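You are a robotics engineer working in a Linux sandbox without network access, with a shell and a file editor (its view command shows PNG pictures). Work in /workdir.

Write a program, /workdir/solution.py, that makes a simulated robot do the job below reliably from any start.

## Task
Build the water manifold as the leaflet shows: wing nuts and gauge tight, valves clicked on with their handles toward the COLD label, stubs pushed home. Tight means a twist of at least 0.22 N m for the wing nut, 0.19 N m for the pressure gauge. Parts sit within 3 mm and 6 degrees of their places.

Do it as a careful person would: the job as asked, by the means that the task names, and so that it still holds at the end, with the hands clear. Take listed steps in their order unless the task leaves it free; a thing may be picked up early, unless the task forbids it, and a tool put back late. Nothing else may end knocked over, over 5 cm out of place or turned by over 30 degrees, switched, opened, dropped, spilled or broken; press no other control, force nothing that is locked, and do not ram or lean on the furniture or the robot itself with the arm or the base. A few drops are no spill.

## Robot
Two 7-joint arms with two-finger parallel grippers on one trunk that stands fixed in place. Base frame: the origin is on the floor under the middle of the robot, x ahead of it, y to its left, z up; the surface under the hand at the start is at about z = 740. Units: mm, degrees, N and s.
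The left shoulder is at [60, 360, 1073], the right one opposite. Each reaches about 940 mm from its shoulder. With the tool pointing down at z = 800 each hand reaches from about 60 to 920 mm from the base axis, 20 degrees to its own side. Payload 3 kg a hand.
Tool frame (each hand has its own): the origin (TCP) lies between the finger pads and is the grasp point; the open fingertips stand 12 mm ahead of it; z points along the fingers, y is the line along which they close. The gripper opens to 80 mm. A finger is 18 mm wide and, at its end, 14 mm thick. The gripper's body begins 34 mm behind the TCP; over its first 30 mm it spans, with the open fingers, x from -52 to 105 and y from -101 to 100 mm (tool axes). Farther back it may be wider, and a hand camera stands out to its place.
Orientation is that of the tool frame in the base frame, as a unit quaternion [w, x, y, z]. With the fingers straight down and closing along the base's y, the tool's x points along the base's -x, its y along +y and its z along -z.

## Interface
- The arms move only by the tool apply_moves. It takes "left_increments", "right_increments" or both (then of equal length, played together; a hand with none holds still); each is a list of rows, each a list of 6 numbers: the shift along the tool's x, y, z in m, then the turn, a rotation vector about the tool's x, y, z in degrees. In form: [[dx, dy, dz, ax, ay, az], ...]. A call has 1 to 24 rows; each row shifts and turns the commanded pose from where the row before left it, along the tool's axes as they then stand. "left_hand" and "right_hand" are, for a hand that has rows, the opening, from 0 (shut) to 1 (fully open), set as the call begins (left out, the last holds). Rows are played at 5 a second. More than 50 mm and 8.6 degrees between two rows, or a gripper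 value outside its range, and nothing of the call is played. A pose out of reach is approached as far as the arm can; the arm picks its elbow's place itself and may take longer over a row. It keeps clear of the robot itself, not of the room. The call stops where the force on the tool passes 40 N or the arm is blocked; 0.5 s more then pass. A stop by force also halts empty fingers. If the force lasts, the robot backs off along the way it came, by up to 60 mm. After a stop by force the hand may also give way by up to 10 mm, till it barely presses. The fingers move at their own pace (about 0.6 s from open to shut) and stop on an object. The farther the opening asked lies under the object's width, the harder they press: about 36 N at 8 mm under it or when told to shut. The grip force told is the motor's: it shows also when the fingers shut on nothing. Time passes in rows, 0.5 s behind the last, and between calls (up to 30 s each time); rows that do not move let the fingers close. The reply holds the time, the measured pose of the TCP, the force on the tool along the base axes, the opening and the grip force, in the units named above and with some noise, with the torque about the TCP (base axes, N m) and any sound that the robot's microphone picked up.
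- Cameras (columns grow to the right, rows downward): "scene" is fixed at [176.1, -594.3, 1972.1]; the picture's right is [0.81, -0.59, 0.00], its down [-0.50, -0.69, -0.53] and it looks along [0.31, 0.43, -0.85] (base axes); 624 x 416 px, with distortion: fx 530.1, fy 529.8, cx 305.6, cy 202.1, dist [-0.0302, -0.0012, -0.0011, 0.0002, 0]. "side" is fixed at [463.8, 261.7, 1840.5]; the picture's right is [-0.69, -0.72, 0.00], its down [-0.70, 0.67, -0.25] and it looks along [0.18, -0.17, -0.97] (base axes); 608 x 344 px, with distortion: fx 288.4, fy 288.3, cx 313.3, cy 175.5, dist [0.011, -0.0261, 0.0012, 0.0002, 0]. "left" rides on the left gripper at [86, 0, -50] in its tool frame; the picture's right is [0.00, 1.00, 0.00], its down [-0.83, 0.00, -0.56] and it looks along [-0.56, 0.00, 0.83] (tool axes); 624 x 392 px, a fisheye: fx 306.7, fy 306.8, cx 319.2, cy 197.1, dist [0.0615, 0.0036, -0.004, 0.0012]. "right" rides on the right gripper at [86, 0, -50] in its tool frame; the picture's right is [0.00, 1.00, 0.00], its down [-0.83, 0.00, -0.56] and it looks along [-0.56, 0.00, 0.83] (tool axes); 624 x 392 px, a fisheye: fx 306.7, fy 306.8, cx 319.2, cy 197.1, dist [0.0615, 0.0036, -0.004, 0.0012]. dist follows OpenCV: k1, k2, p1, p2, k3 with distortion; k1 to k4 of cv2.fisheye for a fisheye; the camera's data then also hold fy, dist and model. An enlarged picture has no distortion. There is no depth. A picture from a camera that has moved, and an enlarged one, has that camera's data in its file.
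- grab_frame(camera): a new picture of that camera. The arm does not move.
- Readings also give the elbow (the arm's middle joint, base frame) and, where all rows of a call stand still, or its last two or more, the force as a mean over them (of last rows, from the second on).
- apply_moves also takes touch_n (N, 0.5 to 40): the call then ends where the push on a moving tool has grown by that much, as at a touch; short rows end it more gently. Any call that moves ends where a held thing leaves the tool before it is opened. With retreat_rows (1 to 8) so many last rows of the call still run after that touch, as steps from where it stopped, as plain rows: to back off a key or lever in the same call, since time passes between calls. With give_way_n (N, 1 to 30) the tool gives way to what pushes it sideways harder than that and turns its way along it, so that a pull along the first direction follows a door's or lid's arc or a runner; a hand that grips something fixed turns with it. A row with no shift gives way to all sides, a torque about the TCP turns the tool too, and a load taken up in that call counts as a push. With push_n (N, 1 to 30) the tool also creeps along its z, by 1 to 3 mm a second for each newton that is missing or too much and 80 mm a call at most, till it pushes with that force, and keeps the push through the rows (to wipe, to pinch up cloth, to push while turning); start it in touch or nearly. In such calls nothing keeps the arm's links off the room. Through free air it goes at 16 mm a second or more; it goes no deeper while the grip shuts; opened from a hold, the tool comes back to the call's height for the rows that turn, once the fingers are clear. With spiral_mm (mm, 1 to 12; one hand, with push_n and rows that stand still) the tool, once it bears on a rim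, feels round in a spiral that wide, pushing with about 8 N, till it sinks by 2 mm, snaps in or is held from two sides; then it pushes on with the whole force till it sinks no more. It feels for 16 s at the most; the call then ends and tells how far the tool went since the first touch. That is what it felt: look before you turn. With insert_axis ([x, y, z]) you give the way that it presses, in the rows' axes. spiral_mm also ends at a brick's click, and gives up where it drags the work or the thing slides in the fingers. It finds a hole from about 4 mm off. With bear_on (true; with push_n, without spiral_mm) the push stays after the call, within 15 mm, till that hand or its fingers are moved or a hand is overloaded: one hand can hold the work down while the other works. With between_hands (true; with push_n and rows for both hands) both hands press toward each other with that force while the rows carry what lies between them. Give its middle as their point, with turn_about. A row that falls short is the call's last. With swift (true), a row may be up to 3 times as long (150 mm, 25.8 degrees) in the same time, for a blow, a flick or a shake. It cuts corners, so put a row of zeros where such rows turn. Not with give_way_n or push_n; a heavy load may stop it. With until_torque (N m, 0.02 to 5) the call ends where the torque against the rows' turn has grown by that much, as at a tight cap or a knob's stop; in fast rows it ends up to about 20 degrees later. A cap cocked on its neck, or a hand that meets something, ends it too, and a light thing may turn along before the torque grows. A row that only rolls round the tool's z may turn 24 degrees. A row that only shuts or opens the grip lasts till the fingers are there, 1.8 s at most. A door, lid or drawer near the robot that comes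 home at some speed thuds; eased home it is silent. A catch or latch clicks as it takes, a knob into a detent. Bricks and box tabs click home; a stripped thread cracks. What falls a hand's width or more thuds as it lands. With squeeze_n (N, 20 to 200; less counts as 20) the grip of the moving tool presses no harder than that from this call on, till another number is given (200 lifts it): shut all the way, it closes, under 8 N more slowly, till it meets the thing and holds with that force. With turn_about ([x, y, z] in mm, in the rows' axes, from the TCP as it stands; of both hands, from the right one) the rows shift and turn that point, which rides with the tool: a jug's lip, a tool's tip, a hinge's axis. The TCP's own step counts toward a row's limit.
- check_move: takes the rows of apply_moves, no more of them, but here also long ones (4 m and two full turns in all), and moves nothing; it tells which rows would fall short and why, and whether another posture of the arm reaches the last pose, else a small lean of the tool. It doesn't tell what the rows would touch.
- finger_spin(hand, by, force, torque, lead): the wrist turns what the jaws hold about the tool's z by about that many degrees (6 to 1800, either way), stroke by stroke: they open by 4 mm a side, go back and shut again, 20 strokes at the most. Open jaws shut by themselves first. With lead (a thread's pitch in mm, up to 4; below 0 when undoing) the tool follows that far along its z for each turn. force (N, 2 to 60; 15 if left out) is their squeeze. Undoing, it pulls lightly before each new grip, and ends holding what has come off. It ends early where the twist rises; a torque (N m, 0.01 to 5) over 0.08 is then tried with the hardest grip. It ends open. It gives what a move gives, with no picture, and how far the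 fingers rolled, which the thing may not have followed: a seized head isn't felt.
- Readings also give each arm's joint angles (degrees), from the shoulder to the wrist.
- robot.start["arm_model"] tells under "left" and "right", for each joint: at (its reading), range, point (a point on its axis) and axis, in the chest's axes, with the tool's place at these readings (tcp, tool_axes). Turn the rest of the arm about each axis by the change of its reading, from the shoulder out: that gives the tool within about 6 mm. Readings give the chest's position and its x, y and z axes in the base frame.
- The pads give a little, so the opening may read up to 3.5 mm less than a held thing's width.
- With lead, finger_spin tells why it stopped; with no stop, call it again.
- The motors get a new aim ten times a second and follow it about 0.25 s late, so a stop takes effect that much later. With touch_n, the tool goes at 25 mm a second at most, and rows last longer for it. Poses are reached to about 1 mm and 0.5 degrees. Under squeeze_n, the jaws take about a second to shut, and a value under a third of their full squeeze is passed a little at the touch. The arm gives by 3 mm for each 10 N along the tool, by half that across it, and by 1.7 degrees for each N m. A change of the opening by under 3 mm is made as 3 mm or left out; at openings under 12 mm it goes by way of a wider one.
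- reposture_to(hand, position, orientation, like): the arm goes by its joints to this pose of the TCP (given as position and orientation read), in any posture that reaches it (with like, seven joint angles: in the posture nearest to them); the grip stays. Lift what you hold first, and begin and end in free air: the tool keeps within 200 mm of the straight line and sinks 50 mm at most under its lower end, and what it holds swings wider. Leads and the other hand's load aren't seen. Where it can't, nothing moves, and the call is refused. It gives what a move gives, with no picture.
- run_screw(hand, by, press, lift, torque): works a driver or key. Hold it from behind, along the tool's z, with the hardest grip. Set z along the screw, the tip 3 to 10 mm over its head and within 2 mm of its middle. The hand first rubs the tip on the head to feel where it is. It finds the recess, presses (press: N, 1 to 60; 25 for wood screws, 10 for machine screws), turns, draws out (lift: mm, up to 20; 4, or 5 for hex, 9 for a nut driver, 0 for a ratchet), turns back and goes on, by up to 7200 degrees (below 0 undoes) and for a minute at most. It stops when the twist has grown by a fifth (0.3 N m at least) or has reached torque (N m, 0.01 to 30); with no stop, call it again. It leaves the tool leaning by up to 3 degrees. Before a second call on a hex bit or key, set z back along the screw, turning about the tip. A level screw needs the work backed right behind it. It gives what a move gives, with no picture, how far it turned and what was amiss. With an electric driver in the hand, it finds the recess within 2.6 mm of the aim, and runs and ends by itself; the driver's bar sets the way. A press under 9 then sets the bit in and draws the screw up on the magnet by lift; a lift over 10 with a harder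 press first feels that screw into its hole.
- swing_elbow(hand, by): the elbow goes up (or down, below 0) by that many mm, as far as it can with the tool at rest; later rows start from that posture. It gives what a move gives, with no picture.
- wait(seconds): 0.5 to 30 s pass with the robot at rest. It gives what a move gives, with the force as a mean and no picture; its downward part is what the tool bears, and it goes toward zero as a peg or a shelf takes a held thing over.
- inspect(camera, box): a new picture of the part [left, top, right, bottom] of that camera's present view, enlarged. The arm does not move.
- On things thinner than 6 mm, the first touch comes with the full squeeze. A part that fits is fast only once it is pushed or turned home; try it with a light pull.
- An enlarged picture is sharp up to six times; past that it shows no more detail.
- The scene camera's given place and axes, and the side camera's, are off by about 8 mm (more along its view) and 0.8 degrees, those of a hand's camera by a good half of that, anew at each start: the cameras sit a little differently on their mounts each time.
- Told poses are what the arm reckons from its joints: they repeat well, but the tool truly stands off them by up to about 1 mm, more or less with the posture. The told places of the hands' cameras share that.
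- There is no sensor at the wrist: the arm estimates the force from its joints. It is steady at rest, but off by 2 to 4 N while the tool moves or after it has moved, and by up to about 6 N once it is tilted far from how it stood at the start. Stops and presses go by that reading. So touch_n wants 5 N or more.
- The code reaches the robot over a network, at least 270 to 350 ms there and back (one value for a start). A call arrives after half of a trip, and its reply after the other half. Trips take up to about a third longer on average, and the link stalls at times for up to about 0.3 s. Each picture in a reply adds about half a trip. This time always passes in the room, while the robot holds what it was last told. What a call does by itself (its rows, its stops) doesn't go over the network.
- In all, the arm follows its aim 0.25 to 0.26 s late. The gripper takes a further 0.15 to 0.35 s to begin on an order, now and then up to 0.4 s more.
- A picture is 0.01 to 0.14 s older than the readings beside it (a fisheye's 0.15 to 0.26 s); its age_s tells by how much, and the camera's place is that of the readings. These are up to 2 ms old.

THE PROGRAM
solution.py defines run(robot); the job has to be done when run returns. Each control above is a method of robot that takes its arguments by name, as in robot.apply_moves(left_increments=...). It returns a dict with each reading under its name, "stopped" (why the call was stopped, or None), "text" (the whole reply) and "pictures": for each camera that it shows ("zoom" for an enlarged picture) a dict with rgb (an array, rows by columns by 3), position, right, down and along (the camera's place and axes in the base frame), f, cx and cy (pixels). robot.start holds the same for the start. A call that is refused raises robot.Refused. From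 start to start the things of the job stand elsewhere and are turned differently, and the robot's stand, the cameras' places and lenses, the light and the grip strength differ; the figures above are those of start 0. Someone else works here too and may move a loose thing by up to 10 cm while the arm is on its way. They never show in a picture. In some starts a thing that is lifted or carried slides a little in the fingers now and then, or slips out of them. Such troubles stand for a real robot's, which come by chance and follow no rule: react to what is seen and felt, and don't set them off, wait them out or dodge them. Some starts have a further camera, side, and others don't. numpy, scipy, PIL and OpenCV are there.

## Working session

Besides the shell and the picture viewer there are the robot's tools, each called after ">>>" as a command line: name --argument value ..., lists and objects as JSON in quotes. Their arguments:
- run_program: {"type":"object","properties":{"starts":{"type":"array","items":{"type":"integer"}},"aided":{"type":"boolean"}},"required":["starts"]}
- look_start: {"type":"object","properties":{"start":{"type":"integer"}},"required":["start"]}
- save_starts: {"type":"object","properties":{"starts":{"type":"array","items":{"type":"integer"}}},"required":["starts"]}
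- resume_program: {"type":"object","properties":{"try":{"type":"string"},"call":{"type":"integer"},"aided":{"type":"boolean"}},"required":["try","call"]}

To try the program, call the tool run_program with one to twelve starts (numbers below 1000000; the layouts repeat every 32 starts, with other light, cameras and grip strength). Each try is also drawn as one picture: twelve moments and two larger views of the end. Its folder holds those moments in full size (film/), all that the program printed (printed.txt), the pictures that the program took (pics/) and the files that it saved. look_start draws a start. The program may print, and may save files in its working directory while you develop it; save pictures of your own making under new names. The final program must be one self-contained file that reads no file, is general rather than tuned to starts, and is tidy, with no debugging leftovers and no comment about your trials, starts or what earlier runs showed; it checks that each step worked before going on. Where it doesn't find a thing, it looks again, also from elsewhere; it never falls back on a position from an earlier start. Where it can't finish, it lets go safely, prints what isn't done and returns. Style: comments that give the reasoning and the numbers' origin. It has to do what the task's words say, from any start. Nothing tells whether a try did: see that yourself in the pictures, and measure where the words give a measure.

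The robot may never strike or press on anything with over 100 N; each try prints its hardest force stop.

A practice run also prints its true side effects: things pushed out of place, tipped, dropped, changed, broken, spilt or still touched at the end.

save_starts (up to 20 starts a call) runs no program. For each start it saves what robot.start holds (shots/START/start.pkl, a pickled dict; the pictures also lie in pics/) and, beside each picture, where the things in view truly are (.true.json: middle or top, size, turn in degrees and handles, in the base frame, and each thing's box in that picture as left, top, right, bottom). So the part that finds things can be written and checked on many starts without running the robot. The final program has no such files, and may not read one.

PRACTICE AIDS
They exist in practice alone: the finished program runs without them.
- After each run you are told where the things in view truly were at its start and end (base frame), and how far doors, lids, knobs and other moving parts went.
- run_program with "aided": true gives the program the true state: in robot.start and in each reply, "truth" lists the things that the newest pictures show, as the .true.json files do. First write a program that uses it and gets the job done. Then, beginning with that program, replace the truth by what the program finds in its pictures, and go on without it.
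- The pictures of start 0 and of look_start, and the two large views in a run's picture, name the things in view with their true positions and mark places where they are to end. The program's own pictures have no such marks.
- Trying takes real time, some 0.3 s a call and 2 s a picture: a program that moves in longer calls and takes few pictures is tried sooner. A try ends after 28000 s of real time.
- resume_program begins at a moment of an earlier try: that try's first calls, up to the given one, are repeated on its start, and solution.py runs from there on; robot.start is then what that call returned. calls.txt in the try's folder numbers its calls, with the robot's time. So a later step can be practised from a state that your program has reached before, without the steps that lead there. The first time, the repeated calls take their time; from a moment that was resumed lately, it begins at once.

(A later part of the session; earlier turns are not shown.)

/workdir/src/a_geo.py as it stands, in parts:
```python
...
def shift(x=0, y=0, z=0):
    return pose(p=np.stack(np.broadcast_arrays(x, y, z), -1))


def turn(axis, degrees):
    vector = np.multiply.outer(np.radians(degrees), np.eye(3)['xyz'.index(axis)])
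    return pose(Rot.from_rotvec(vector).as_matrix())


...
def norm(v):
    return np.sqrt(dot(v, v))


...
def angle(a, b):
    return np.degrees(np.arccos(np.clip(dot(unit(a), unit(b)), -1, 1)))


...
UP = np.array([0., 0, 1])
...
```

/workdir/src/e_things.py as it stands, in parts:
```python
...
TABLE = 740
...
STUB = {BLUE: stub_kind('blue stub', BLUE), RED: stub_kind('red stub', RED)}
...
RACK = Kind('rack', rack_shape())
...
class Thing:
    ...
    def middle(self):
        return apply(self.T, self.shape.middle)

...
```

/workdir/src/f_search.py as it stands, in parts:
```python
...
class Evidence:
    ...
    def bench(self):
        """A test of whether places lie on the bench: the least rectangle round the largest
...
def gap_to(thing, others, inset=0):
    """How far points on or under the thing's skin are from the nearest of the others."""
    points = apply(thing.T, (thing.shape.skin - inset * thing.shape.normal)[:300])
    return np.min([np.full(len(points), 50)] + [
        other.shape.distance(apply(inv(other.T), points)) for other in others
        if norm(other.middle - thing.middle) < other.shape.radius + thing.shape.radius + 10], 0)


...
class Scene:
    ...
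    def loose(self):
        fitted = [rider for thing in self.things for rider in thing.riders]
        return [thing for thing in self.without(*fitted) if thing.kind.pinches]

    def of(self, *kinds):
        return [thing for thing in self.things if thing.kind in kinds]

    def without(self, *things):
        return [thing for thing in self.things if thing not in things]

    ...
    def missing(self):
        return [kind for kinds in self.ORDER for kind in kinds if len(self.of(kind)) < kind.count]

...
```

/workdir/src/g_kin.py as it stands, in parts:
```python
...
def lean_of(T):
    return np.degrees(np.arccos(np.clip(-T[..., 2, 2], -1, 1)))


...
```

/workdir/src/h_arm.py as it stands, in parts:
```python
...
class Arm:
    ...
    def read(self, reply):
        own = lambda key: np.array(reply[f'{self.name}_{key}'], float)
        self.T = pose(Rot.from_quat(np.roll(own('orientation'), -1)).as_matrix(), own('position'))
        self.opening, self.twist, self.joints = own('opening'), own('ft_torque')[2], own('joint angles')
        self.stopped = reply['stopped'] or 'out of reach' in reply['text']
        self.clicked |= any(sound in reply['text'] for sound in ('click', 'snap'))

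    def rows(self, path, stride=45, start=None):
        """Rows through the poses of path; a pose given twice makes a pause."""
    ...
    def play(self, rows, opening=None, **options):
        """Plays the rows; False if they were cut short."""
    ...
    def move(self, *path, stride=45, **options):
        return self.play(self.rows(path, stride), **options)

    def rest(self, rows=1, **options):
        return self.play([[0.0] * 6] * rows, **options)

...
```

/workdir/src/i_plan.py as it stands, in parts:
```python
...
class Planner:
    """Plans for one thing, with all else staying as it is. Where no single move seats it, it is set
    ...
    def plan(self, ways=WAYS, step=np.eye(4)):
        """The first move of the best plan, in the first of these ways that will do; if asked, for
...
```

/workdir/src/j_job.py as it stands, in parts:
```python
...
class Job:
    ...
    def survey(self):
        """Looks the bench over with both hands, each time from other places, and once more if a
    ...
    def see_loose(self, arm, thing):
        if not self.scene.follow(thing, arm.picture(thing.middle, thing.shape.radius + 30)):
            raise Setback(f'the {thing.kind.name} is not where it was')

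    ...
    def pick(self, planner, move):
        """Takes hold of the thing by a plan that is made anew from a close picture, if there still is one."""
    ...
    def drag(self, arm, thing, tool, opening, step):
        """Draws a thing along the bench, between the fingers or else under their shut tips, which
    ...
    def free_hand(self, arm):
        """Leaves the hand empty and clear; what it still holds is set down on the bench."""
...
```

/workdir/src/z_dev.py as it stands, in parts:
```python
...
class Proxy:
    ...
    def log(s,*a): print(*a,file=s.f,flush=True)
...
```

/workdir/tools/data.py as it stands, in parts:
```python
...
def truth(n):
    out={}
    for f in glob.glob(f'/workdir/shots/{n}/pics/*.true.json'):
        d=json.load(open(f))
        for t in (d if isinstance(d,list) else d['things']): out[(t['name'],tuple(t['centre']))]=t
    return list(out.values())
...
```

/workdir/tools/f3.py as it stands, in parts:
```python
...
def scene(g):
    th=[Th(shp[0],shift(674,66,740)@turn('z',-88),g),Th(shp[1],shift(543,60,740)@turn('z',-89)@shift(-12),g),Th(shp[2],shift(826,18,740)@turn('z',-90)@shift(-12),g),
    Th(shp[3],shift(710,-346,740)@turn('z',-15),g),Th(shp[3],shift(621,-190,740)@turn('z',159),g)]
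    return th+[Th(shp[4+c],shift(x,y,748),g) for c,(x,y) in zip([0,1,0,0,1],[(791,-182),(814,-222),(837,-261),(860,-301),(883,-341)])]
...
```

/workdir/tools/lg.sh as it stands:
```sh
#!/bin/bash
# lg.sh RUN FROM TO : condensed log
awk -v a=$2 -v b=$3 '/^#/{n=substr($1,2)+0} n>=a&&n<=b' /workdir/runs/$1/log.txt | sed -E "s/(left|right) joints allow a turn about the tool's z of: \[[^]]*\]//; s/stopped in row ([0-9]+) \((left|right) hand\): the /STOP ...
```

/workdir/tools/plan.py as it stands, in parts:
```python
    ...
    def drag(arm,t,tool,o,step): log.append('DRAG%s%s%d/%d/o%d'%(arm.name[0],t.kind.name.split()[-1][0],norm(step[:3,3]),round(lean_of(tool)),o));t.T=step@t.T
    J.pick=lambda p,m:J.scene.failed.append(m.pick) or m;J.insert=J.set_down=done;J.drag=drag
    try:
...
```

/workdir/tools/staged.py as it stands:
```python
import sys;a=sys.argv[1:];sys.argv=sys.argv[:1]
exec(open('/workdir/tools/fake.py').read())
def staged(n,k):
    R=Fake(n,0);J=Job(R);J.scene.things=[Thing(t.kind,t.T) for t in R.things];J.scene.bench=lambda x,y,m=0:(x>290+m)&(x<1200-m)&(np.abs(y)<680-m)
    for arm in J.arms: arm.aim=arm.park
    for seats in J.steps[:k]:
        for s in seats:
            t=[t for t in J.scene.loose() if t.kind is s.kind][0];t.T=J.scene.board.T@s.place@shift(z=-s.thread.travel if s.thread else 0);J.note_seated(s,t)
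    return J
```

```bash
cd /workdir && for x in "031_start74 626" "032_start72 372" "032_start72 544" "033_start98 731" "033_start98 764"; do set -- $x; echo "--- $x"; tools/lg.sh $1 $(($2-5)) $(($2+9)) | cut -c1-170; done; sed -i 's/J.insert=J.set_down=done;J.drag=drag/J.insert=J.set_down=done;J.drag=drag;J.carry=lambda p,m:m/' tools/plan.py; cat tools/all.sh tools/ps.sh; (tools/all.sh tools/plan.py > /dev/null 2>&1 &)
```

```text
--- 031_start74 626
#621 t 1489.2 r n1 d0 a0 push_n: 12, spiral_mm: 4, insert_axis: [-0.0, 0.01, 1.0] p [643.8 -47.6 910.8] F [-0.5 -0.3 2.8] Mz -0.07 o 15.2 the right tool went since the fi
== push @621 t 1489 right 
#622 t 1491.1 r n6 d10 a0 touch_n: 13.0 p [644 -47.5 910.8] F [-0.9 0.3 2.2] Mz -0.02 o 15.2 STOP6 force
#623 t 1493.9 r n11 d21 a0 touch_n: 26 p [644.6 -47.5 910.5] F [-0.9 0.2 3 ] Mz 0.03 o 15.3 STOP10 force
#624 t 1495.3 r n1 d0 a0 hand: 0.32 p [644.5 -47.4 909.4] F [-0.5 0.4 0.8] Mz 0.08 o 25.3 
#625 t 1497.2 r n5 d47 a0 p [643.6 -47.5 956.6] F [ 0.6 -1.2 0.1] Mz -0.21 o 25.3 
 fit board (6, 3) q 0.41 e 0.53 [0 0.1 1 -0.2 -0.1 -0.1]
 fit red stub (5, 2) q 0.65 [ 1.2 -0.9 3.9 1.2 1.8 -0.9]
== press @626 t 1497 hot stub 2
#627 cpu 1.3 t 1501.1 r n7 d9 a32 hand: 1.0 p [641.8 -52.3 960.4] F [ 0.6 -1 0.5] Mz -0.10 o 79.8 
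 fit board (6, 3) q 0.40 e 0.52 [ 0.1 0.5 1 -0.3 -0.1 0 ]
 fit red stub (5, 2) q 0.68 [ 1.4 0.6 -3.2 -0.7 1 -6.6]
#629 cpu 1.2 t 1506.4 r n8 d33 a0 touch_n: 8, hand: 0.0 p [641.3 -51 930.7] F [0.2 0.3 3.3] Mz -0.07 o 0.0 
== push @629 t 1506 right 
#630 t 1508.5 r n7 d13 a0 touch_n: 16.0 p [642.1 -50.5 930.8] F [-0.3 0.2 0.9] Mz -0.07 o 0.0 STOP7 force
#631 t 1511.6 r n13 d26 a0 touch_n: 32 p [644.2 -49.2 930.8] F [-0.3 0.6 2.2] Mz -0.07 o 0.0 STOP11 force
#632 t 1513.2 r n4 d27 a0 p [644.4 -49.2 957.4] F [1 0 0.1] Mz -0.16 o 0.0 
#633 t 1514.8 r n1 d0 a0 hand: 1.0 p [644.4 -49.2 957.4] F [1.1 0 0.1] Mz -0.16 o 79.9 
 fit board (6, 3) q 0.41 e 0.54 [-0.3 -0.1 1.2 -0.3 0 0 ]
 fit red stub (5, 2) q 0.67 [ 1.2 0.3 -0.3 -0.4 0.8 0.7]
== free_hand @634 t 1515 left
#635 cpu 1.1 t 1517.6 l n1 d0 a0 hand: 0.55 p [ 420.1 559.9 1050.1] F [-1.2 0.1 -0.5] Mz -0.02 o 44.4 
--- 032_start72 372
#367 t 824.9 l n5 d3 a0 p [368.7 -49.2 848.1] F [-2.3 2.7 8 ] Mz 0.00 o 23.5 
#368 t 826.7 l n5 d3 a0 p [368.8 -49.3 845.2] F [-1.9 2.1 7.9] Mz -0.02 o 23.5 
#369 t 828.5 l n5 d3 a0 p [368.7 -49.2 844.3] F [-1.9 3.8 13.2] Mz 0.04 o 23.5 
== push @369 t 828 left 
#370 t 830.1 l n1 d0 a0 hand: 0.42 p [368.6 -49.2 844.3] F [0.5 0 1.1] Mz 0.07 o 33.5 
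#371 t 832.0 l n5 d47 a0 p [368.7 -49.7 885.7] F [ 1.5 0.7 -0.9] Mz 0.15 o 33.5 
 fit board (6, 3) q 0.47 e 0.66 [ 0.4 0.2 0.8 0.5 0 -0.1]
 fit red valve (5, 2) q 0.51 [-0.2 -0.4 3.4 -0.7 2.1 0.8]
== press @372 t 832 hot valve 1
#373 t 834.6 l n4 d6 a4 hand: 1.0 p [368.2 -48.5 890.1] F [-0.8 1.5 -1.4] Mz -0.06 o 79.9 
 fit board (6, 3) q 0.47 e 0.65 [-0.3 -0.5 0.5 0.3 0 0.1]
 fit red valve (5, 2) q 0.51 [ 0.7 -0.7 0.4 -0.8 2.2 -0.9]
#375 t 839.1 l n8 d29 a0 touch_n: 8, hand: 0.0 p [368.5 -47.8 865.5] F [-0.3 0.7 1.7] Mz -0.01 o 0.0 STOP8 force
== push @375 t 839 left 
#376 t 841.0 l n7 d13 a0 touch_n: 16.0 p [368.4 -48.2 864.3] F [1.7 1.5 1.1] Mz -0.08 o 0.0 STOP6 force
#377 t 843.8 l n13 d26 a0 touch_n: 32 p [368.4 -48.1 860.2] F [-0.4 2.3 3.1] Mz -0.05 o 0.0 heard: snap STOP10 force
#378 t 845.5 l n4 d30 a0 p [368.2 -47.9 890.1] F [1.5 1.2 0.3] Mz 0.03 o 0.0 
#379 t 847.3 l n1 d0 a0 hand: 1.0 p [368.2 -48 890.1] F [1.5 1.2 0.3] Mz 0.02 o 80.0 
 fit board (6, 3) q 0.47 e 0.64 [ 0 0 0.5 0.4 0 0 ]
 fit red valve (5, 2) q 0.50 [ 0.3 -0.4 -3.8 -0.2 0.3 0.7]
== pick @380 t 847 right red valve at [466.5 447.1 758.4] lean 39/35 to [578.6 49.3 740.2] bench cost 13.7
#381 cpu 1.8 t 854.8 l n22 d658 a148 p [ 420.9 559.4 1051.1] F [ 0.3 1.7 -1.9] Mz 0.12 o 80.0 
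--- 032_start72 544
#539 t 1238.5 l n5 d3 a0 p [451.9 -74.9 910.9] F [-0.2 1.4 8.2] Mz 0.06 o 15.2 
== push @539 t 1238 left 
#540 t 1240.3 l n6 d10 a0 touch_n: 13.0 p [452.2 -75.1 910.9] F [1.8 0.8 2.3] Mz -0.01 o 15.2 STOP5 force
#541 t 1242.8 l n11 d21 a0 touch_n: 26 p [452.7 -75.2 910.7] F [0.7 1 3.3] Mz -0.05 o 15.2 STOP8 force
#542 t 1244.2 l n1 d0 a0 hand: 0.32 p [451.5 -74.7 910.8] F [ 0.5 -0.2 0.4] Mz -0.10 o 25.2 
#543 t 1245.9 l n4 d45 a0 p [451.7 -74.5 954.8] F [ 0.3 -0.5 -0.7] Mz 0.03 o 25.2 
 fit board (6, 3) q 0.42 e 0.60 [ 0.5 0.3 -0.1 0.2 0.3 -0.1]
 fit blue stub (5, 2) q 0.69 [ 0.3 0.9 3.3 -0.1 0.2 -1.2]
== press @544 t 1246 cold stub 1
#545 t 1249.8 l n9 d4 a42 hand: 1.0 p [451.7 -74.3 958.8] F [-0.4 -0.6 0.4] Mz -0.08 o 80.0 
 fit board (6, 3) q 0.49 e 0.59 [ 0 -0.2 -0.3 0.3 0.2 0 ]
 fit blue stub (5, 2) q 0.69 [-0.3 0.5 -0.4 -0.8 0 3.3]
#547 t 1254.7 l n8 d30 a0 touch_n: 8, hand: 0.0 p [451.5 -74 930.4] F [-0.1 1 4 ] Mz 0.09 o 0.0 
== push @547 t 1255 left 
#548 t 1256.8 l n7 d13 a0 touch_n: 16.0 p [451.7 -74 930.4] F [0.4 1.1 1.7] Mz 0.04 o 0.0 STOP6 force
#549 t 1259.7 l n13 d26 a0 touch_n: 32 p [453.7 -75.8 930.6] F [0.4 2.2 0.8] Mz 0.02 o 0.0 STOP10 force
#550 t 1261.3 l n4 d28 a0 p [453.7 -75.8 958.2] F [-0.1 0.6 -0.8] Mz 0.11 o 0.0 
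#551 t 1263.2 l n1 d0 a0 hand: 1.0 p [453.7 -75.8 958.1] F [-0.1 0.6 -0.8] Mz 0.09 o 79.8 
 fit board (6, 3) q 0.48 e 0.59 [ 0.1 -0.1 -0.2 0.3 0.3 0.1]
 fit blue stub (5, 2) q 0.71 [-0.2 0.6 -0.1 -0.9 0.1 -0.1]
== pick @552 t 1263 left blue stub at [ 613.3 -189.5 793.4] lean 10/10 to [450.8 -23.7 827.5] cold stub 2 cost 1.0
#553 cpu 1.0 t 1267.3 l n9 d236 a10 hand: 1.0 p [ 614 -190.1 877.9] F [-0.9 1.5 -0.2] Mz 0.03 o 79.8 
== see_loose @553 t 1267 left 
--- 033_start98 731
#726 t 1760.5 r n5 d3 a0 p [634.2 99.6 914.6] F [ 1.2 3.3 -2.8] Mz -0.04 o 15.1 
PULL TEST plain [-1.8, -2.4, -3.2, -3.2, -3.2, -2.8]
== push @726 t 1760 right 
#727 t 1762.5 r n6 d10 a0 touch_n: 13.0 p [634.8 99.6 911.2] F [-0.1 2 8.5] Mz -0.13 o 15.1 
#728 t 1765.4 r n11 d21 a0 touch_n: 26 p [636.8 101.8 911.3] F [-2.9 -0.6 0.4] Mz -0.02 o 15.1 STOP11 force
#729 t 1767.0 r n1 d0 a0 hand: 0.31 p [636.7 101.7 911.3] F [-0.4 1.2 -2.5] Mz -0.01 o 25.2 
#730 t 1768.9 r n5 d45 a0 p [636.6 101.9 955.4] F [ 0.8 1.7 -0.2] Mz -0.13 o 25.2 
 fit board (6, 3) q 0.44 e 0.56 [0 -0.3 0.2 -0.3 -0.1 0 ]
 fit red stub (5, 2) q 0.62 [ 0.8 -0.3 1.5 0.4 0.3 0 ]
== press @731 t 1769 hot stub 2
#732 cpu 1.3 t 1772.4 r n5 d7 a12 hand: 1.0 p [634.6 99.6 958.2] F [-1.7 1.2 -0.9] Mz -0.09 o 79.7 
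 fit board (6, 3) q 0.44 e 0.56 [ 0.1 0.4 -0.1 -0.2 0 0 ]
 fit red stub (5, 2) q 0.63 [ 1.1 -1.3 2.1 1.4 0.2 -6.7]
#734 cpu 1.2 t 1777.5 r n8 d28 a0 touch_n: 8, hand: 0.0 p [633.7 99.3 930.5] F [0.3 0.9 1.8] Mz 0.01 o 0.0 
== push @734 t 1778 right 
#735 t 1779.9 r n7 d14 a0 touch_n: 17.5 p [635 99.9 930.5] F [ 0.8 2.1 -0.5] Mz 0.07 o 0.0 STOP7 force
#736 t 1783.3 r n14 d28 a0 touch_n: 35 p [637 101.7 930.5] F [-0.2 0.4 2.6] Mz -0.04 o 0.0 STOP13 force
#737 t 1784.9 r n4 d29 a0 p [636.8 101.2 958.9] F [ 0.3 2.3 -0.1] Mz -0.03 o 0.0 
#738 t 1786.5 r n1 d0 a0 hand: 1.0 p [636.8 101.2 959 ] F [ 0.3 2.3 -0.1] Mz -0.02 o 79.9 
 fit board (6, 3) q 0.45 e 0.57 [-0.2 0.1 0.1 -0.2 0 0 ]
 fit red stub (5, 2) q 0.64 [ 0.6 -1.2 0.2 1.9 -0.1 3.9]
!! SETBACK the hot stub 2 does not go home
== free_hand @739 t 1786 left
#740 cpu 1.1 t 1789.3 l n1 d0 a0 hand: 0.54 p [ 420.7 559.4 1050 ] F [-1.8 1.4 0.1] Mz -0.01 o 43.2 
--- 033_start98 764
#759 t 1824.4 r n6 d174 a39 hand: 1.0 p [ 720.2 -219.4 1077.9] F [-0.5 -0.2 -0.8] Mz -0.19 o 79.9 
#761 t 1827.4 r n8 d238 a44 hand: 1.0 p [ 482.7 -236.6 1077 ] F [-1.6 1.4 0.6] Mz 0.02 o 79.9 
#763 t 1831.5 r n13 d434 a50 hand: 1.0 p [ 763.1 -568.3 1081.2] F [-0.5 1.1 -3.2] Mz 0.13 o 79.9 
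 hot manifold [636.7 136.4 785.8] tilt 0
 cold manifold [552.8 140.8 786 ] tilt 0
 board [595.4 150.6 776.3] tilt 0
 leaflet [1006.3 244.9 895 ] tilt 0
 gauge stand [687.6 429.4 750.1] tilt 0
 peg board [570.3 469.9 750 ] tilt 0
 blue stub [ 696.6 -169.5 793.8] tilt 0
 red stub [634.9 98.6 877.7] tilt 0
 red stub [640.2 198.5 874.8] tilt 0
 blue stub [ 696.9 -215.6 793.4] tilt 0
 blue stub [557.6 227.9 874.5] tilt 0
 red valve [634.5 198.8 820.7] tilt 0
 blue valve [552 228.1 821.1] tilt 0
 strap [601.9 272.4 789.7] tilt 0
 blue valve [549.3 178.2 821 ] tilt 0
 strap [588.9 28.8 790.3] tilt 0
 wing nut [601.9 272.4 808.7] tilt 0
 wing nut [589 28.8 810 ] tilt 0
 blue valve [546.7 128.4 821.2] tilt 0
 gauge [549.3 74 819.6] tilt 0
 red valve [629.2 98.9 820.9] tilt 0
 rack [ 696.6 -169.6 756.5] tilt 0
 missing [] mounts [array([ 0.3, 1.3, -0.3, 0.4, 0.6, -0.1]), array([-1.9, 0.4, -7.6, 0.2, 0.2, 0.3])]
== press @764 t 1832 hot stub 2
#765 cpu 6.3 t 1841.8 r n14 d345 a95 p [ 419.1 -560.2 1050.6] F [-1.2 1.2 -2.3] Mz 0.01 o 79.9 
#766 t 1845.8 l n15 d519 a69 hand: 1.0 p [633.9 97.6 958.7] F [-0.9 1.9 -1.4] Mz 0.07 o 79.9 
 fit board (6, 3) q 0.49 e 0.57 [-0.2 0.5 1 -0.1 0.3 -0.2]
 fit red stub (5, 2) q 0.68 [ 0 0 -1.7 -1.6 -0.3 -1.6]
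#768 t 1850.8 l n8 d29 a0 touch_n: 8, hand: 0.0 p [634 98.8 930.1] F [-1.7 1.1 -0.8] Mz 0.12 o 0.0 
== push @768 t 1851 left 
#769 t 1852.9 l n7 d13 a0 touch_n: 16.0 p [634.9 98.9 930.1] F [-1.7 0.3 -0.3] Mz -0.06 o 0.0 STOP7 force
#770 t 1855.9 l n13 d26 a0 touch_n: 32 p [637.7 97.5 930.3] F [-2.1 2.2 2.5] Mz -0.04 o 0.0 STOP11 force
#771 t 1857.5 l n4 d29 a0 p [637.2 97.8 958.4] F [-2.1 0.8 -0.7] Mz 0.06 o 0.0 
#772 t 1859.2 l n1 d0 a0 hand: 1.0 p [637.1 97.7 958.3] F [-2 0.6 -0.9] Mz 0.07 o 79.9 
 fit board (6, 3) q 0.50 e 0.58 [ 0.3 0.1 1 -0.2 0.3 0 ]
 fit red stub (5, 2) q 0.67 [ 0.1 -0.5 0.2 -0.9 -0.1 -2.9]
== pick @773 t 1859 right blue stub at [ 696.9 -215.6 793.4] lean 0/0 to [554.9 178.5 829.1] cold stub 2 cost 1.4
#!/bin/bash
python3 $1 $(seq 1 2 31) > /tmp/odd.txt 2>&1 & python3 $1 $(seq 0 2 30) > /tmp/even.txt 2>&1; wait
cat /tmp/even.txt /tmp/odd.txt | sort -n | awk '{s="";for(i=9;i<=NF;i++) if($i~/[STVD]/) s=s" "$i; if($2=="OK") print $1,$2,$4,$6,$8,s; else print}' | cut -c1-230
```

```bash
cd /workdir && cat > /tmp/drops.py <<'E'
def dropping(J,R,when):
    """opens the fingers k rows into the flight after a pick, if when(thing) gives k"""
    carry=J.carry
    def c(planner,move):
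        k=when(move.thing)
        if not k: return carry(planner,move)
        arm=move.arm;play=arm.play
        def p(rows,**o):
            arm.play=play;play(rows[:k]);R.log('FORCED DROP',move.thing.kind.name,k,arm.T[:3,3]);print('drop',move.thing.kind.name,k,end='; ')
            play(rows[k:k+2] or [[0.]*6],opening=arm.opening+5);arm.rest(opening=0);return False
        arm.play=p;return carry(planner,move)
    J.carry=c
E
cat > /tmp/exp1.py <<'E'
def experiment(J,R):
    global CAP_SETBACKS
    CAP_SETBACKS=30;ks=[2,3,4,5,3];on=[0];dropping(J,R,lambda t:on[0]);J.survey();truth={}
    ins=R.r.inspect
    def insp(**k):
        r=ins(**k)
        for t in r.get('truth') or []: truth[json.dumps(t.get('name'))]=t
        return r
    R.r.inspect=insp
    seats=J.steps[5];tried=[]
    for i in range(5):
        racked=[t for t in J.scene.of(*STUB.values()) if 45<t.middle[2]-TABLE<62 and abs(t.T[2,2])>.99 and norm((t.middle-J.scene.of(RACK)[0].middle)[:2])<110]
        if not racked: break
        t=racked[(i*2)%len(racked)];seat=[s for s in seats if s.kind is t.kind][0];before=[x.middle for x in J.scene.of(*STUB.values()) if x is not t]
        try:
            P=Planner(J.scene,J.arms,t,seat);m=J.pick(P,P.plan());on[0]=ks[i];J.carry(P,m)
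        except Setback: pass
        on[0]=0
        for a in J.arms: J.free_hand(a)
        truth.clear();J.survey();R.log('TRUTH',[v for k,v in truth.items() if 'stub' in k])
        new=[x for x in J.scene.of(*STUB.values()) if min(norm(x.middle-b) for b in before)>6]
        print('found',[(x.middle.round().tolist(),round(angle(x.T[:3,2],UP))) for x in new],'missing',[k.name for k in J.scene.missing() if k.pinches],end=' ')
        for t in new[:1]:
            try:
                P=Planner(J.scene,J.arms,t,[s for s in seats if s.kind is t.kind][0]);m=P.plan()
                if not m: print('NO PLAN, drag',bool(P.drag()),end='');continue
                m=J.pick(P,m);m=J.carry(P,m);print('held lean %.0f/%.0f seat %s'%(lean_of(m.pick),lean_of(m.end@m.arm.hold),bool(m.seat)),end='');J.free_hand(m.arm);J.see_loose(m.arm,t)
            except Setback as e:
                print('SETBACK',e,end='')
                for a in J.arms: J.free_hand(a)
                J.survey()
        print()
import json
E
cat tools/build.sh; sleep 240; tools/ps.sh
```

```text
#!/bin/bash
# usage: build.sh OUT [extra files]
cd /workdir; out=$1; shift; cat $(ls src/[a-w]_*.py) "$@" > $out
0 OK 28 22 4.1 
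1 OK 28 19 3.8 
2 OK 30 26 3.3  rn5/5*V
3 OK 26 16 2.4 
4 OK 27 19 2.3  rn0/0*V
5 OK 27 21 3.2 
6 OK 28 22 3.2  rn0/0*V rn5/5*V lv4/20*T lv28/13*T
7 OK 28 19 2.0  lv36/20*T
8 OK 25 13 1.4  DRAGrn59/30/o70
9 OK 27 21 3.5  rs0/0*S lv5/15*T
10 OK 30 21 2.5  DRAGls60/45/o70 rn20/20*V DRAGlv60/15/o70
11 OK 27 22 2.9 
12 OK 24 18 3.1 
13 OK 26 18 1.7 
14 OK 27 22 2.8 
15 OK 26 17 3.2 
16 OK 25 17 2.0 
17 OK 27 19 2.5  rn10/10*V
18 OK 30 20 2.7  rs5/5*S rs20/20*S rn15/15*V
19 OK 28 17 2.2  lv10/4*T lv4/5*T
20 OK 29 18 2.4  rn15/15*SV rv15/2*T
21 OK 27 15 1.9  lv6/7*T
22 OK 27 22 2.8 
23 OK 28 19 3.2  rn10/10*V
24 OK 26 19 2.9  rn20/20*V rv15/14*T
25 OK 28 17 2.5  rs20/20*S
27 OK 28 20 2.7  rs10/10*S
```

```bash
cd /workdir && sleep 20; tools/ps.sh | tail -6; cat > /tmp/ly.py <<'E'
exec(open('/workdir/tools/staged.py').read())
for n in map(int,a):
    J=staged(n,5);rng=np.random.default_rng(n);out=[]
    t=[t for t in J.scene.loose() if t.kind in STUB.values()][0];home=t.middle;seat=[s for s in J.steps[5] if s.kind is t.kind][-1]
    while len(out)<8:
        t.T=shift(*(home[:2]+rng.normal(0,70,2)),TABLE)@turn('z',rng.uniform(0,360))@t.kind.rests[1]
        if gap_to(t,J.scene.without(t)).min()<0 or not J.scene.bench(*t.middle[:2],30): continue
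        t0=time.time();P=Planner(J.scene,J.arms,t,seat);m=P.plan()
        out.append(('%d/%d%s'%(round(lean_of(m.pick)),round(lean_of(m.end@m.hold)),'' if m.seat else '*') if m else 'drag' if P.drag() else 'NONE(%d,%d g%.0f)'%(*t.middle[:2],gap_to(t,J.scene.without(t)).min()))+':%.0f'%(time.time()-t0))
    print(n,home[:2].round(),*out,flush=True)
E
timeout 500 python3 /tmp/ly.py 0 2 4 6 8 10 12 14 > /tmp/o1.txt & timeout 500 python3 /tmp/ly.py 1 3 5 7 9 11 13 15; wait; cat /tmp/o1.txt
```

```text
24 OK 26 19 2.9  rn20/20*V rv15/14*T
25 OK 28 17 2.5  rs20/20*S
26 OK 26 14 1.6 
27 OK 28 20 2.7  rs10/10*S
28 OK 25 12 1.4  rn20/20*V
29 OK 26 19 2.6  rn25/25*V
1 [ 722. -359.] 10/10*:1 drag:1 drag:1 0/0*:1 40/50:0 5/5*:1 drag:2 45/45:0
3 [ 698. -410.] 20/20*:1 5/5*:1 40/50:0 20/20*:1 0/0*:1 0/0*:0 40/50:0 5/5*:1
5 [ 700. -445.] 0/0*:0 0/0*:1 40/50:0 5/5*:1 45/45:0 5/5*:0 10/10*:0 40/50:0
7 [ 695. -164.] 30/30*:0 drag:1 drag:0 15/15*:0 5/5*:0 0/0*:0 5/5*:0 45/45:0
9 [ 693. -331.] 40/50:0 5/5*:0 0/0*:0 45/45:0 10/10*:0 40/50:0 40/50:0 40/50:0
11 [ 655. -469.] 40/50:0 drag:0 15/15*:0 40/50:0 40/50:0 40/50:0 40/50:0 0/0*:0
13 [ 677. -373.] 40/50:0 5/5*:0 drag:1 40/50:0 15/15*:0 40/50:0 40/50:0 40/50:0
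15 [ 696. -392.] 40/50:0 drag:1 0/0*:0 0/0*:0 40/50:0 40/50:0 10/10*:0 40/50:0
0 [ 838. -261.] NONE(929,-194 g42):1 0/0*:1 40/50:0 40/50:0 NONE(875,-246 g2):1 NONE(942,-349 g14):1 NONE(931,-206 g50):1 NONE(963,-169 g50):1
2 [ 695. -124.] NONE(655,-55 g2):1 5/5*:1 drag:1 drag:1 0/0*:0 0/0*:1 45/45:0 40/50:0
4 [ 679. -206.] 40/50:0 0/0*:1 10/10*:0 drag:1 0/0*:0 40/50:0 40/50:0 5/5*:0
6 [ 736. -456.] drag:0 20/20*:0 40/50:0 drag:0 0/0*:0 10/10*:0 0/0*:0 5/5*:0
8 [ 624. -145.] 0/0*:0 drag:0 40/50:0 0/0*:0 45/45:0 45/45:0 drag:0 10/10*:0
10 [ 617. -222.] 0/0*:0 drag:1 40/50:0 NONE(607,-352 g13):0 drag:1 drag:1 40/50:0 10/10*:0
12 [ 824. -425.] NONE(874,-311 g18):0 0/0*:0 NONE(894,-426 g0):0 5/5*:0 NONE(948,-363 g50):0 5/5*:0 drag:1 drag:1
14 [ 748. -405.] 40/50:0 40/50:0 0/0*:0 40/50:0 40/50:0 0/0*:0 40/50:0 40/50:0
```

```bash
cd /workdir && tools/ps.sh | grep -c OK; tools/build.sh solution.py src/z_dev.py /tmp/drops.py /tmp/exp1.py; python3 -c "import ast;ast.parse(open('solution.py').read())"
```

```text
32
```

>>> run_program --starts '[3,7,10,0]' --aided true

```text
start 3: the program ran to its end; ended at 618 s after 247 calls; force stops 0; side effects: none; picture: runs/034_start3/film.png
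truly, at the start (base frame, mm): manifold backboard middle [476.0, -1.0, 775.0], turned -178.0 degrees; cold manifold middle [693.0, 78.0, 761.0], turned -92.0 degrees; pipe stub middle [683.0, -227.0, 793.0], turned -86.0 degrees; pipe stub middle [691.0, -318.0, 793.0], turned -86.0 degrees; pipe stub middle [694.0, -364.0, 793.0], turned -86.0 degrees; hot manifold middle [780.0, 14.0, 761.0], turned -100.0 degrees; pipe stub middle [687.0, -272.0, 793.0], turned -86.0 degrees; pipe stub middle [698.0, -410.0, 793.0], turned -86.0 degrees; clamp strap middle [800.0, -296.0, 748.0], turned 26.0 degrees; clamp strap middle [588.0, -476.0, 748.0], turned -76.0 degrees; shutoff valve middle [550.0, 207.0, 756.0], turned -96.0 degrees; shutoff valve middle [671.0, 482.0, 751.0], turned 173.0 degrees; shutoff valve middle [463.0, 194.0, 751.0], turned -20.0 degrees; shutoff valve middle [519.0, 536.0, 751.0], turned -45.0 degrees; shutoff valve middle [586.0, 429.0, 761.0], turned -77.0 degrees; wing nut middle [604.0, -196.0, 749.0], turned -178.0 degrees
truly, at the end (base frame, mm): manifold backboard middle [476.0, -1.0, 775.0], turned -178.0 degrees; cold manifold middle [693.0, 78.0, 761.0], turned -92.0 degrees; pipe stub middle [439.0, 299.0, 785.0], turned 80.0 degrees; pipe stub middle [501.0, -256.0, 785.0], turned -72.0 degrees; pipe stub middle [663.0, -272.0, 811.0], turned -76.0 degrees; hot manifold middle [780.0, 14.0, 761.0], turned -100.0 degrees; pipe stub middle [499.0, -165.0, 785.0], turned -70.0 degrees; pipe stub middle [767.0, -409.0, 761.0], turned -93.0 degrees; clamp strap middle [800.0, -296.0, 748.0], turned 26.0 degrees; clamp strap middle [588.0, -476.0, 748.0], turned -76.0 degrees; shutoff valve middle [550.0, 207.0, 756.0], turned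 -96.0 degrees; shutoff valve middle [671.0, 482.0, 751.0], turned 173.0 degrees; shutoff valve middle [463.0, 194.0, 751.0], turned -20.0 degrees; shutoff valve middle [519.0, 536.0, 751.0], turned -45.0 degrees; shutoff valve middle [586.0, 429.0, 761.0], turned -77.0 degrees; wing nut middle [604.0, -196.0, 749.0], turned -178.0 degrees
drop red stub 2; found [([766.0, -409.0, 762.0], 72)] missing [] NO PLAN, drag True
drop red stub 3; found [([687.0, -271.0, 793.0], 0)] missing [] held lean 1/0 seat True
drop blue stub 4; found [([570.0, -160.0, 749.0], 90)] missing [] held lean 40/50 seat True
drop blue stub 5; found [([549.0, 45.0, 804.0], 0), ([664.0, -272.0, 811.0], 0)] missing [] held lean 1/1 seat True
drop blue stub 3; found [([690.0, -318.0, 794.0], 0)] missing [] held lean 0/1 seat True
end t 617 calls 247 setbacks 0 done 0/17

start 7: the program ran to its end; ended at 656 s after 269 calls; force stops 0; side effects: none; picture: runs/034_start7/film.png
truly, at the start (base frame, mm): manifold backboard middle [485.0, 90.0, 775.0], turned -169.0 degrees; cold manifold middle [733.0, 110.0, 761.0], turned -90.0 degrees; pipe stub middle [694.0, -118.0, 793.0], turned -89.0 degrees; pipe stub middle [696.0, -210.0, 793.0], turned -89.0 degrees; pipe stub middle [698.0, -256.0, 793.0], turned -89.0 degrees; hot manifold middle [810.0, 104.0, 761.0], turned -87.0 degrees; pipe stub middle [695.0, -164.0, 793.0], turned -89.0 degrees; pipe stub middle [699.0, -302.0, 793.0], turned -89.0 degrees; clamp strap middle [583.0, -235.0, 748.0], turned -32.0 degrees; clamp strap middle [929.0, -207.0, 748.0], turned -86.0 degrees; shutoff valve middle [764.0, 335.0, 751.0], turned -45.0 degrees; shutoff valve middle [493.0, 518.0, 753.0], turned -157.0 degrees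; shutoff valve middle [559.0, 553.0, 753.0], turned 117.0 degrees; shutoff valve middle [483.0, 467.0, 751.0], turned 11.0 degrees; shutoff valve middle [449.0, 312.0, 751.0], turned 167.0 degrees; wing nut middle [571.0, -63.0, 749.0], turned 27.0 degrees
truly, at the end (base frame, mm): manifold backboard middle [485.0, 90.0, 775.0], turned -169.0 degrees; cold manifold middle [733.0, 110.0, 761.0], turned -90.0 degrees; pipe stub middle [633.0, -57.0, 748.0], turned -144.0 degrees; pipe stub middle [423.0, 223.0, 785.0], turned -43.0 degrees; pipe stub middle [564.0, 103.0, 803.0], turned -72.0 degrees; hot manifold middle [810.0, 104.0, 761.0], turned -87.0 degrees; pipe stub middle [469.0, -88.0, 785.0], turned -139.0 degrees; pipe stub middle [588.0, -375.0, 785.0], turned -122.0 degrees; clamp strap middle [583.0, -235.0, 748.0], turned -32.0 degrees; clamp strap middle [929.0, -207.0, 748.0], turned -86.0 degrees; shutoff valve middle [764.0, 335.0, 751.0], turned -45.0 degrees; shutoff valve middle [493.0, 518.0, 753.0], turned -157.0 degrees; shutoff valve middle [559.0, 553.0, 753.0], turned 117.0 degrees; shutoff valve middle [483.0, 467.0, 751.0], turned 11.0 degrees; shutoff valve middle [449.0, 312.0, 751.0], turned 167.0 degrees; wing nut middle [571.0, -63.0, 749.0], turned 27.0 degrees
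drop red stub 2; found [([681.0, -131.0, 774.0], 90)] missing [] NO PLAN, drag False
drop blue stub 3; found [([697.0, -255.0, 793.0], 0)] missing [] SETBACK the right hand was stopped on its way
drop blue stub 4; found [([675.0, -133.0, 774.0], 90), ([633.0, -57.0, 749.0], 90)] missing [] held lean 35/56 seat False
drop red stub 5; found [([759.0, -304.0, 763.0], 70)] missing [] held lean 14/56 seat False
drop blue stub 3; found [([674.0, -156.0, 811.0], 0)] missing [] held lean 4/5 seat True
end t 656 calls 269 setbacks 0 done 0/17

start 10: the program ran to its end; ended at 322 s after 121 calls; force stops 0; side effects: none; picture: runs/034_start10/film.png
truly, at the start (base frame, mm): manifold backboard middle [600.0, 0.0, 775.0], turned -90.0 degrees; cold manifold middle [747.0, -12.0, 761.0], turned -91.0 degrees; pipe stub middle [617.0, -221.0, 793.0], turned -71.0 degrees; pipe stub middle [647.0, -308.0, 793.0], turned -71.0 degrees; pipe stub middle [661.0, -352.0, 793.0], turned -71.0 degrees; hot manifold middle [829.0, 5.0, 761.0], turned -100.0 degrees; pipe stub middle [632.0, -264.0, 793.0], turned -71.0 degrees; pipe stub middle [676.0, -395.0, 793.0], turned -71.0 degrees; clamp strap middle [475.0, -46.0, 748.0], turned -4.0 degrees; clamp strap middle [491.0, -412.0, 748.0], turned 70.0 degrees; shutoff valve middle [498.0, 365.0, 753.0], turned -137.0 degrees; shutoff valve middle [574.0, 298.0, 761.0], turned -75.0 degrees; shutoff valve middle [752.0, 362.0, 751.0], turned 55.0 degrees; shutoff valve middle [437.0, 97.0, 751.0], turned -179.0 degrees; shutoff valve middle [476.0, 437.0, 751.0], turned -58.0 degrees; wing nut middle [391.0, -317.0, 749.0], turned 28.0 degrees
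truly, at the end (base frame, mm): manifold backboard middle [600.0, 0.0, 775.0], turned -90.0 degrees; cold manifold middle [747.0, -12.0, 761.0], turned -91.0 degrees; pipe stub middle [440.0, 209.0, 785.0], turned -135.0 degrees; pipe stub middle [379.0, -13.0, 785.0], turned -29.0 degrees; pipe stub middle [661.0, -352.0, 793.0], turned -71.0 degrees; hot manifold middle [829.0, 5.0, 761.0], turned -100.0 degrees; pipe stub middle [632.0, -265.0, 793.0], turned -71.0 degrees; pipe stub middle [676.0, -395.0, 793.0], turned -71.0 degrees; clamp strap middle [475.0, -46.0, 748.0], turned -4.0 degrees; clamp strap middle [491.0, -412.0, 748.0], turned 70.0 degrees; shutoff valve middle [498.0, 365.0, 753.0], turned -137.0 degrees; shutoff valve middle [574.0, 298.0, 761.0], turned -75.0 degrees; shutoff valve middle [752.0, 362.0, 751.0], turned 55.0 degrees; shutoff valve middle [437.0, 97.0, 751.0], turned -179.0 degrees; shutoff valve middle [476.0, 437.0, 751.0], turned -58.0 degrees; wing nut middle [391.0, -317.0, 749.0], turned 28.0 degrees
drop blue stub 2; found [([448.0, -243.0, 749.0], 90)] missing [] held lean 40/50 seat True
drop blue stub 3; found [([646.0, -308.0, 794.0], 0)] missing [] held lean 0/1 seat True
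end t 321 calls 121 setbacks 0 done 0/17

start 0: the program ran to its end; ended at 900 s after 344 calls; force stops 0; side effects: none; picture: runs/034_start0/film.png
truly, at the start (base frame, mm): manifold backboard middle [674.0, 66.0, 775.0], turned -88.0 degrees; cold manifold middle [543.0, 60.0, 761.0], turned -89.0 degrees; pipe stub middle [791.0, -182.0, 793.0], turned -60.0 degrees; pipe stub middle [837.0, -261.0, 793.0], turned -60.0 degrees; pipe stub middle [860.0, -301.0, 793.0], turned -60.0 degrees; hot manifold middle [826.0, 18.0, 761.0], turned -90.0 degrees; pipe stub middle [814.0, -222.0, 793.0], turned -60.0 degrees; pipe stub middle [883.0, -341.0, 793.0], turned -60.0 degrees; clamp strap middle [710.0, -346.0, 748.0], turned -15.0 degrees; clamp strap middle [621.0, -190.0, 748.0], turned 159.0 degrees; shutoff valve middle [516.0, 479.0, 756.0], turned 155.0 degrees; shutoff valve middle [595.0, 335.0, 760.0], turned -38.0 degrees; shutoff valve middle [587.0, 397.0, 761.0], turned -108.0 degrees; shutoff valve middle [819.0, 250.0, 751.0], turned -90.0 degrees; shutoff valve middle [516.0, 390.0, 751.0], turned 115.0 degrees; wing nut middle [516.0, -286.0, 749.0], turned -37.0 degrees
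truly, at the end (base frame, mm): manifold backboard middle [674.0, 66.0, 775.0], turned -88.0 degrees; cold manifold middle [543.0, 60.0, 761.0], turned -89.0 degrees; pipe stub middle [380.0, 76.0, 748.0], turned 50.0 degrees; pipe stub middle [669.0, 65.0, 803.0], turned -48.0 degrees; pipe stub middle [1171.0, -78.0, 748.0], turned -178.0 degrees; hot manifold middle [826.0, 18.0, 761.0], turned -90.0 degrees; pipe stub middle [453.0, 166.0, 785.0], turned -31.0 degrees; pipe stub middle [483.0, 283.0, 785.0], turned -6.0 degrees; clamp strap middle [710.0, -346.0, 748.0], turned -15.0 degrees; clamp strap middle [621.0, -190.0, 748.0], turned 159.0 degrees; shutoff valve middle [516.0, 479.0, 756.0], turned 155.0 degrees; shutoff valve middle [595.0, 335.0, 760.0], turned -38.0 degrees; shutoff valve middle [587.0, 397.0, 761.0], turned -108.0 degrees; shutoff valve middle [819.0, 250.0, 751.0], turned -90.0 degrees; shutoff valve middle [516.0, 390.0, 751.0], turned 115.0 degrees; wing nut middle [516.0, -286.0, 749.0], turned -37.0 degrees
drop blue stub 2; found [([658.0, -215.0, 748.0], 90)] missing [] held lean 10/10 seat False
drop red stub 3; found [([822.0, -223.0, 795.0], 11)] missing [] held lean 24/34 seat True
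drop blue stub 4; found [([1132.0, -89.0, 779.0], 98)] missing [] NO PLAN, drag False
drop blue stub 5; found [([789.0, -170.0, 812.0], 0), ([1111.0, -89.0, 794.0], 67)] missing [] SETBACK the right hand was stopped on its way
drop red stub 3; found [([879.0, -330.0, 812.0], 1)] missing [] held lean 19/19 seat True
end t 899 calls 344 setbacks 0 done 0/17
```

```bash
cd /workdir; for r in 034_start7 034_start0; do grep -n -B7 "SETBACK the right hand was stopped" runs/$r/log.txt | grep -v FORCED | cut -c1-260 | awk '/left the tool|force|blocked/{print}' ; echo; done; grep -h "TRUTH" runs/034_start7/log.txt | head -1 | cut -c1-600
```

```text
TRUTH [{'name': 'pipe stub', 'centre': [699.0, -302.0, 793.0], 'size': [16.0, 16.0, 90.0], 'yaw': -88.0, 'tilt': 0, 'foot_top_z': [748.0, 838.0]}]
```

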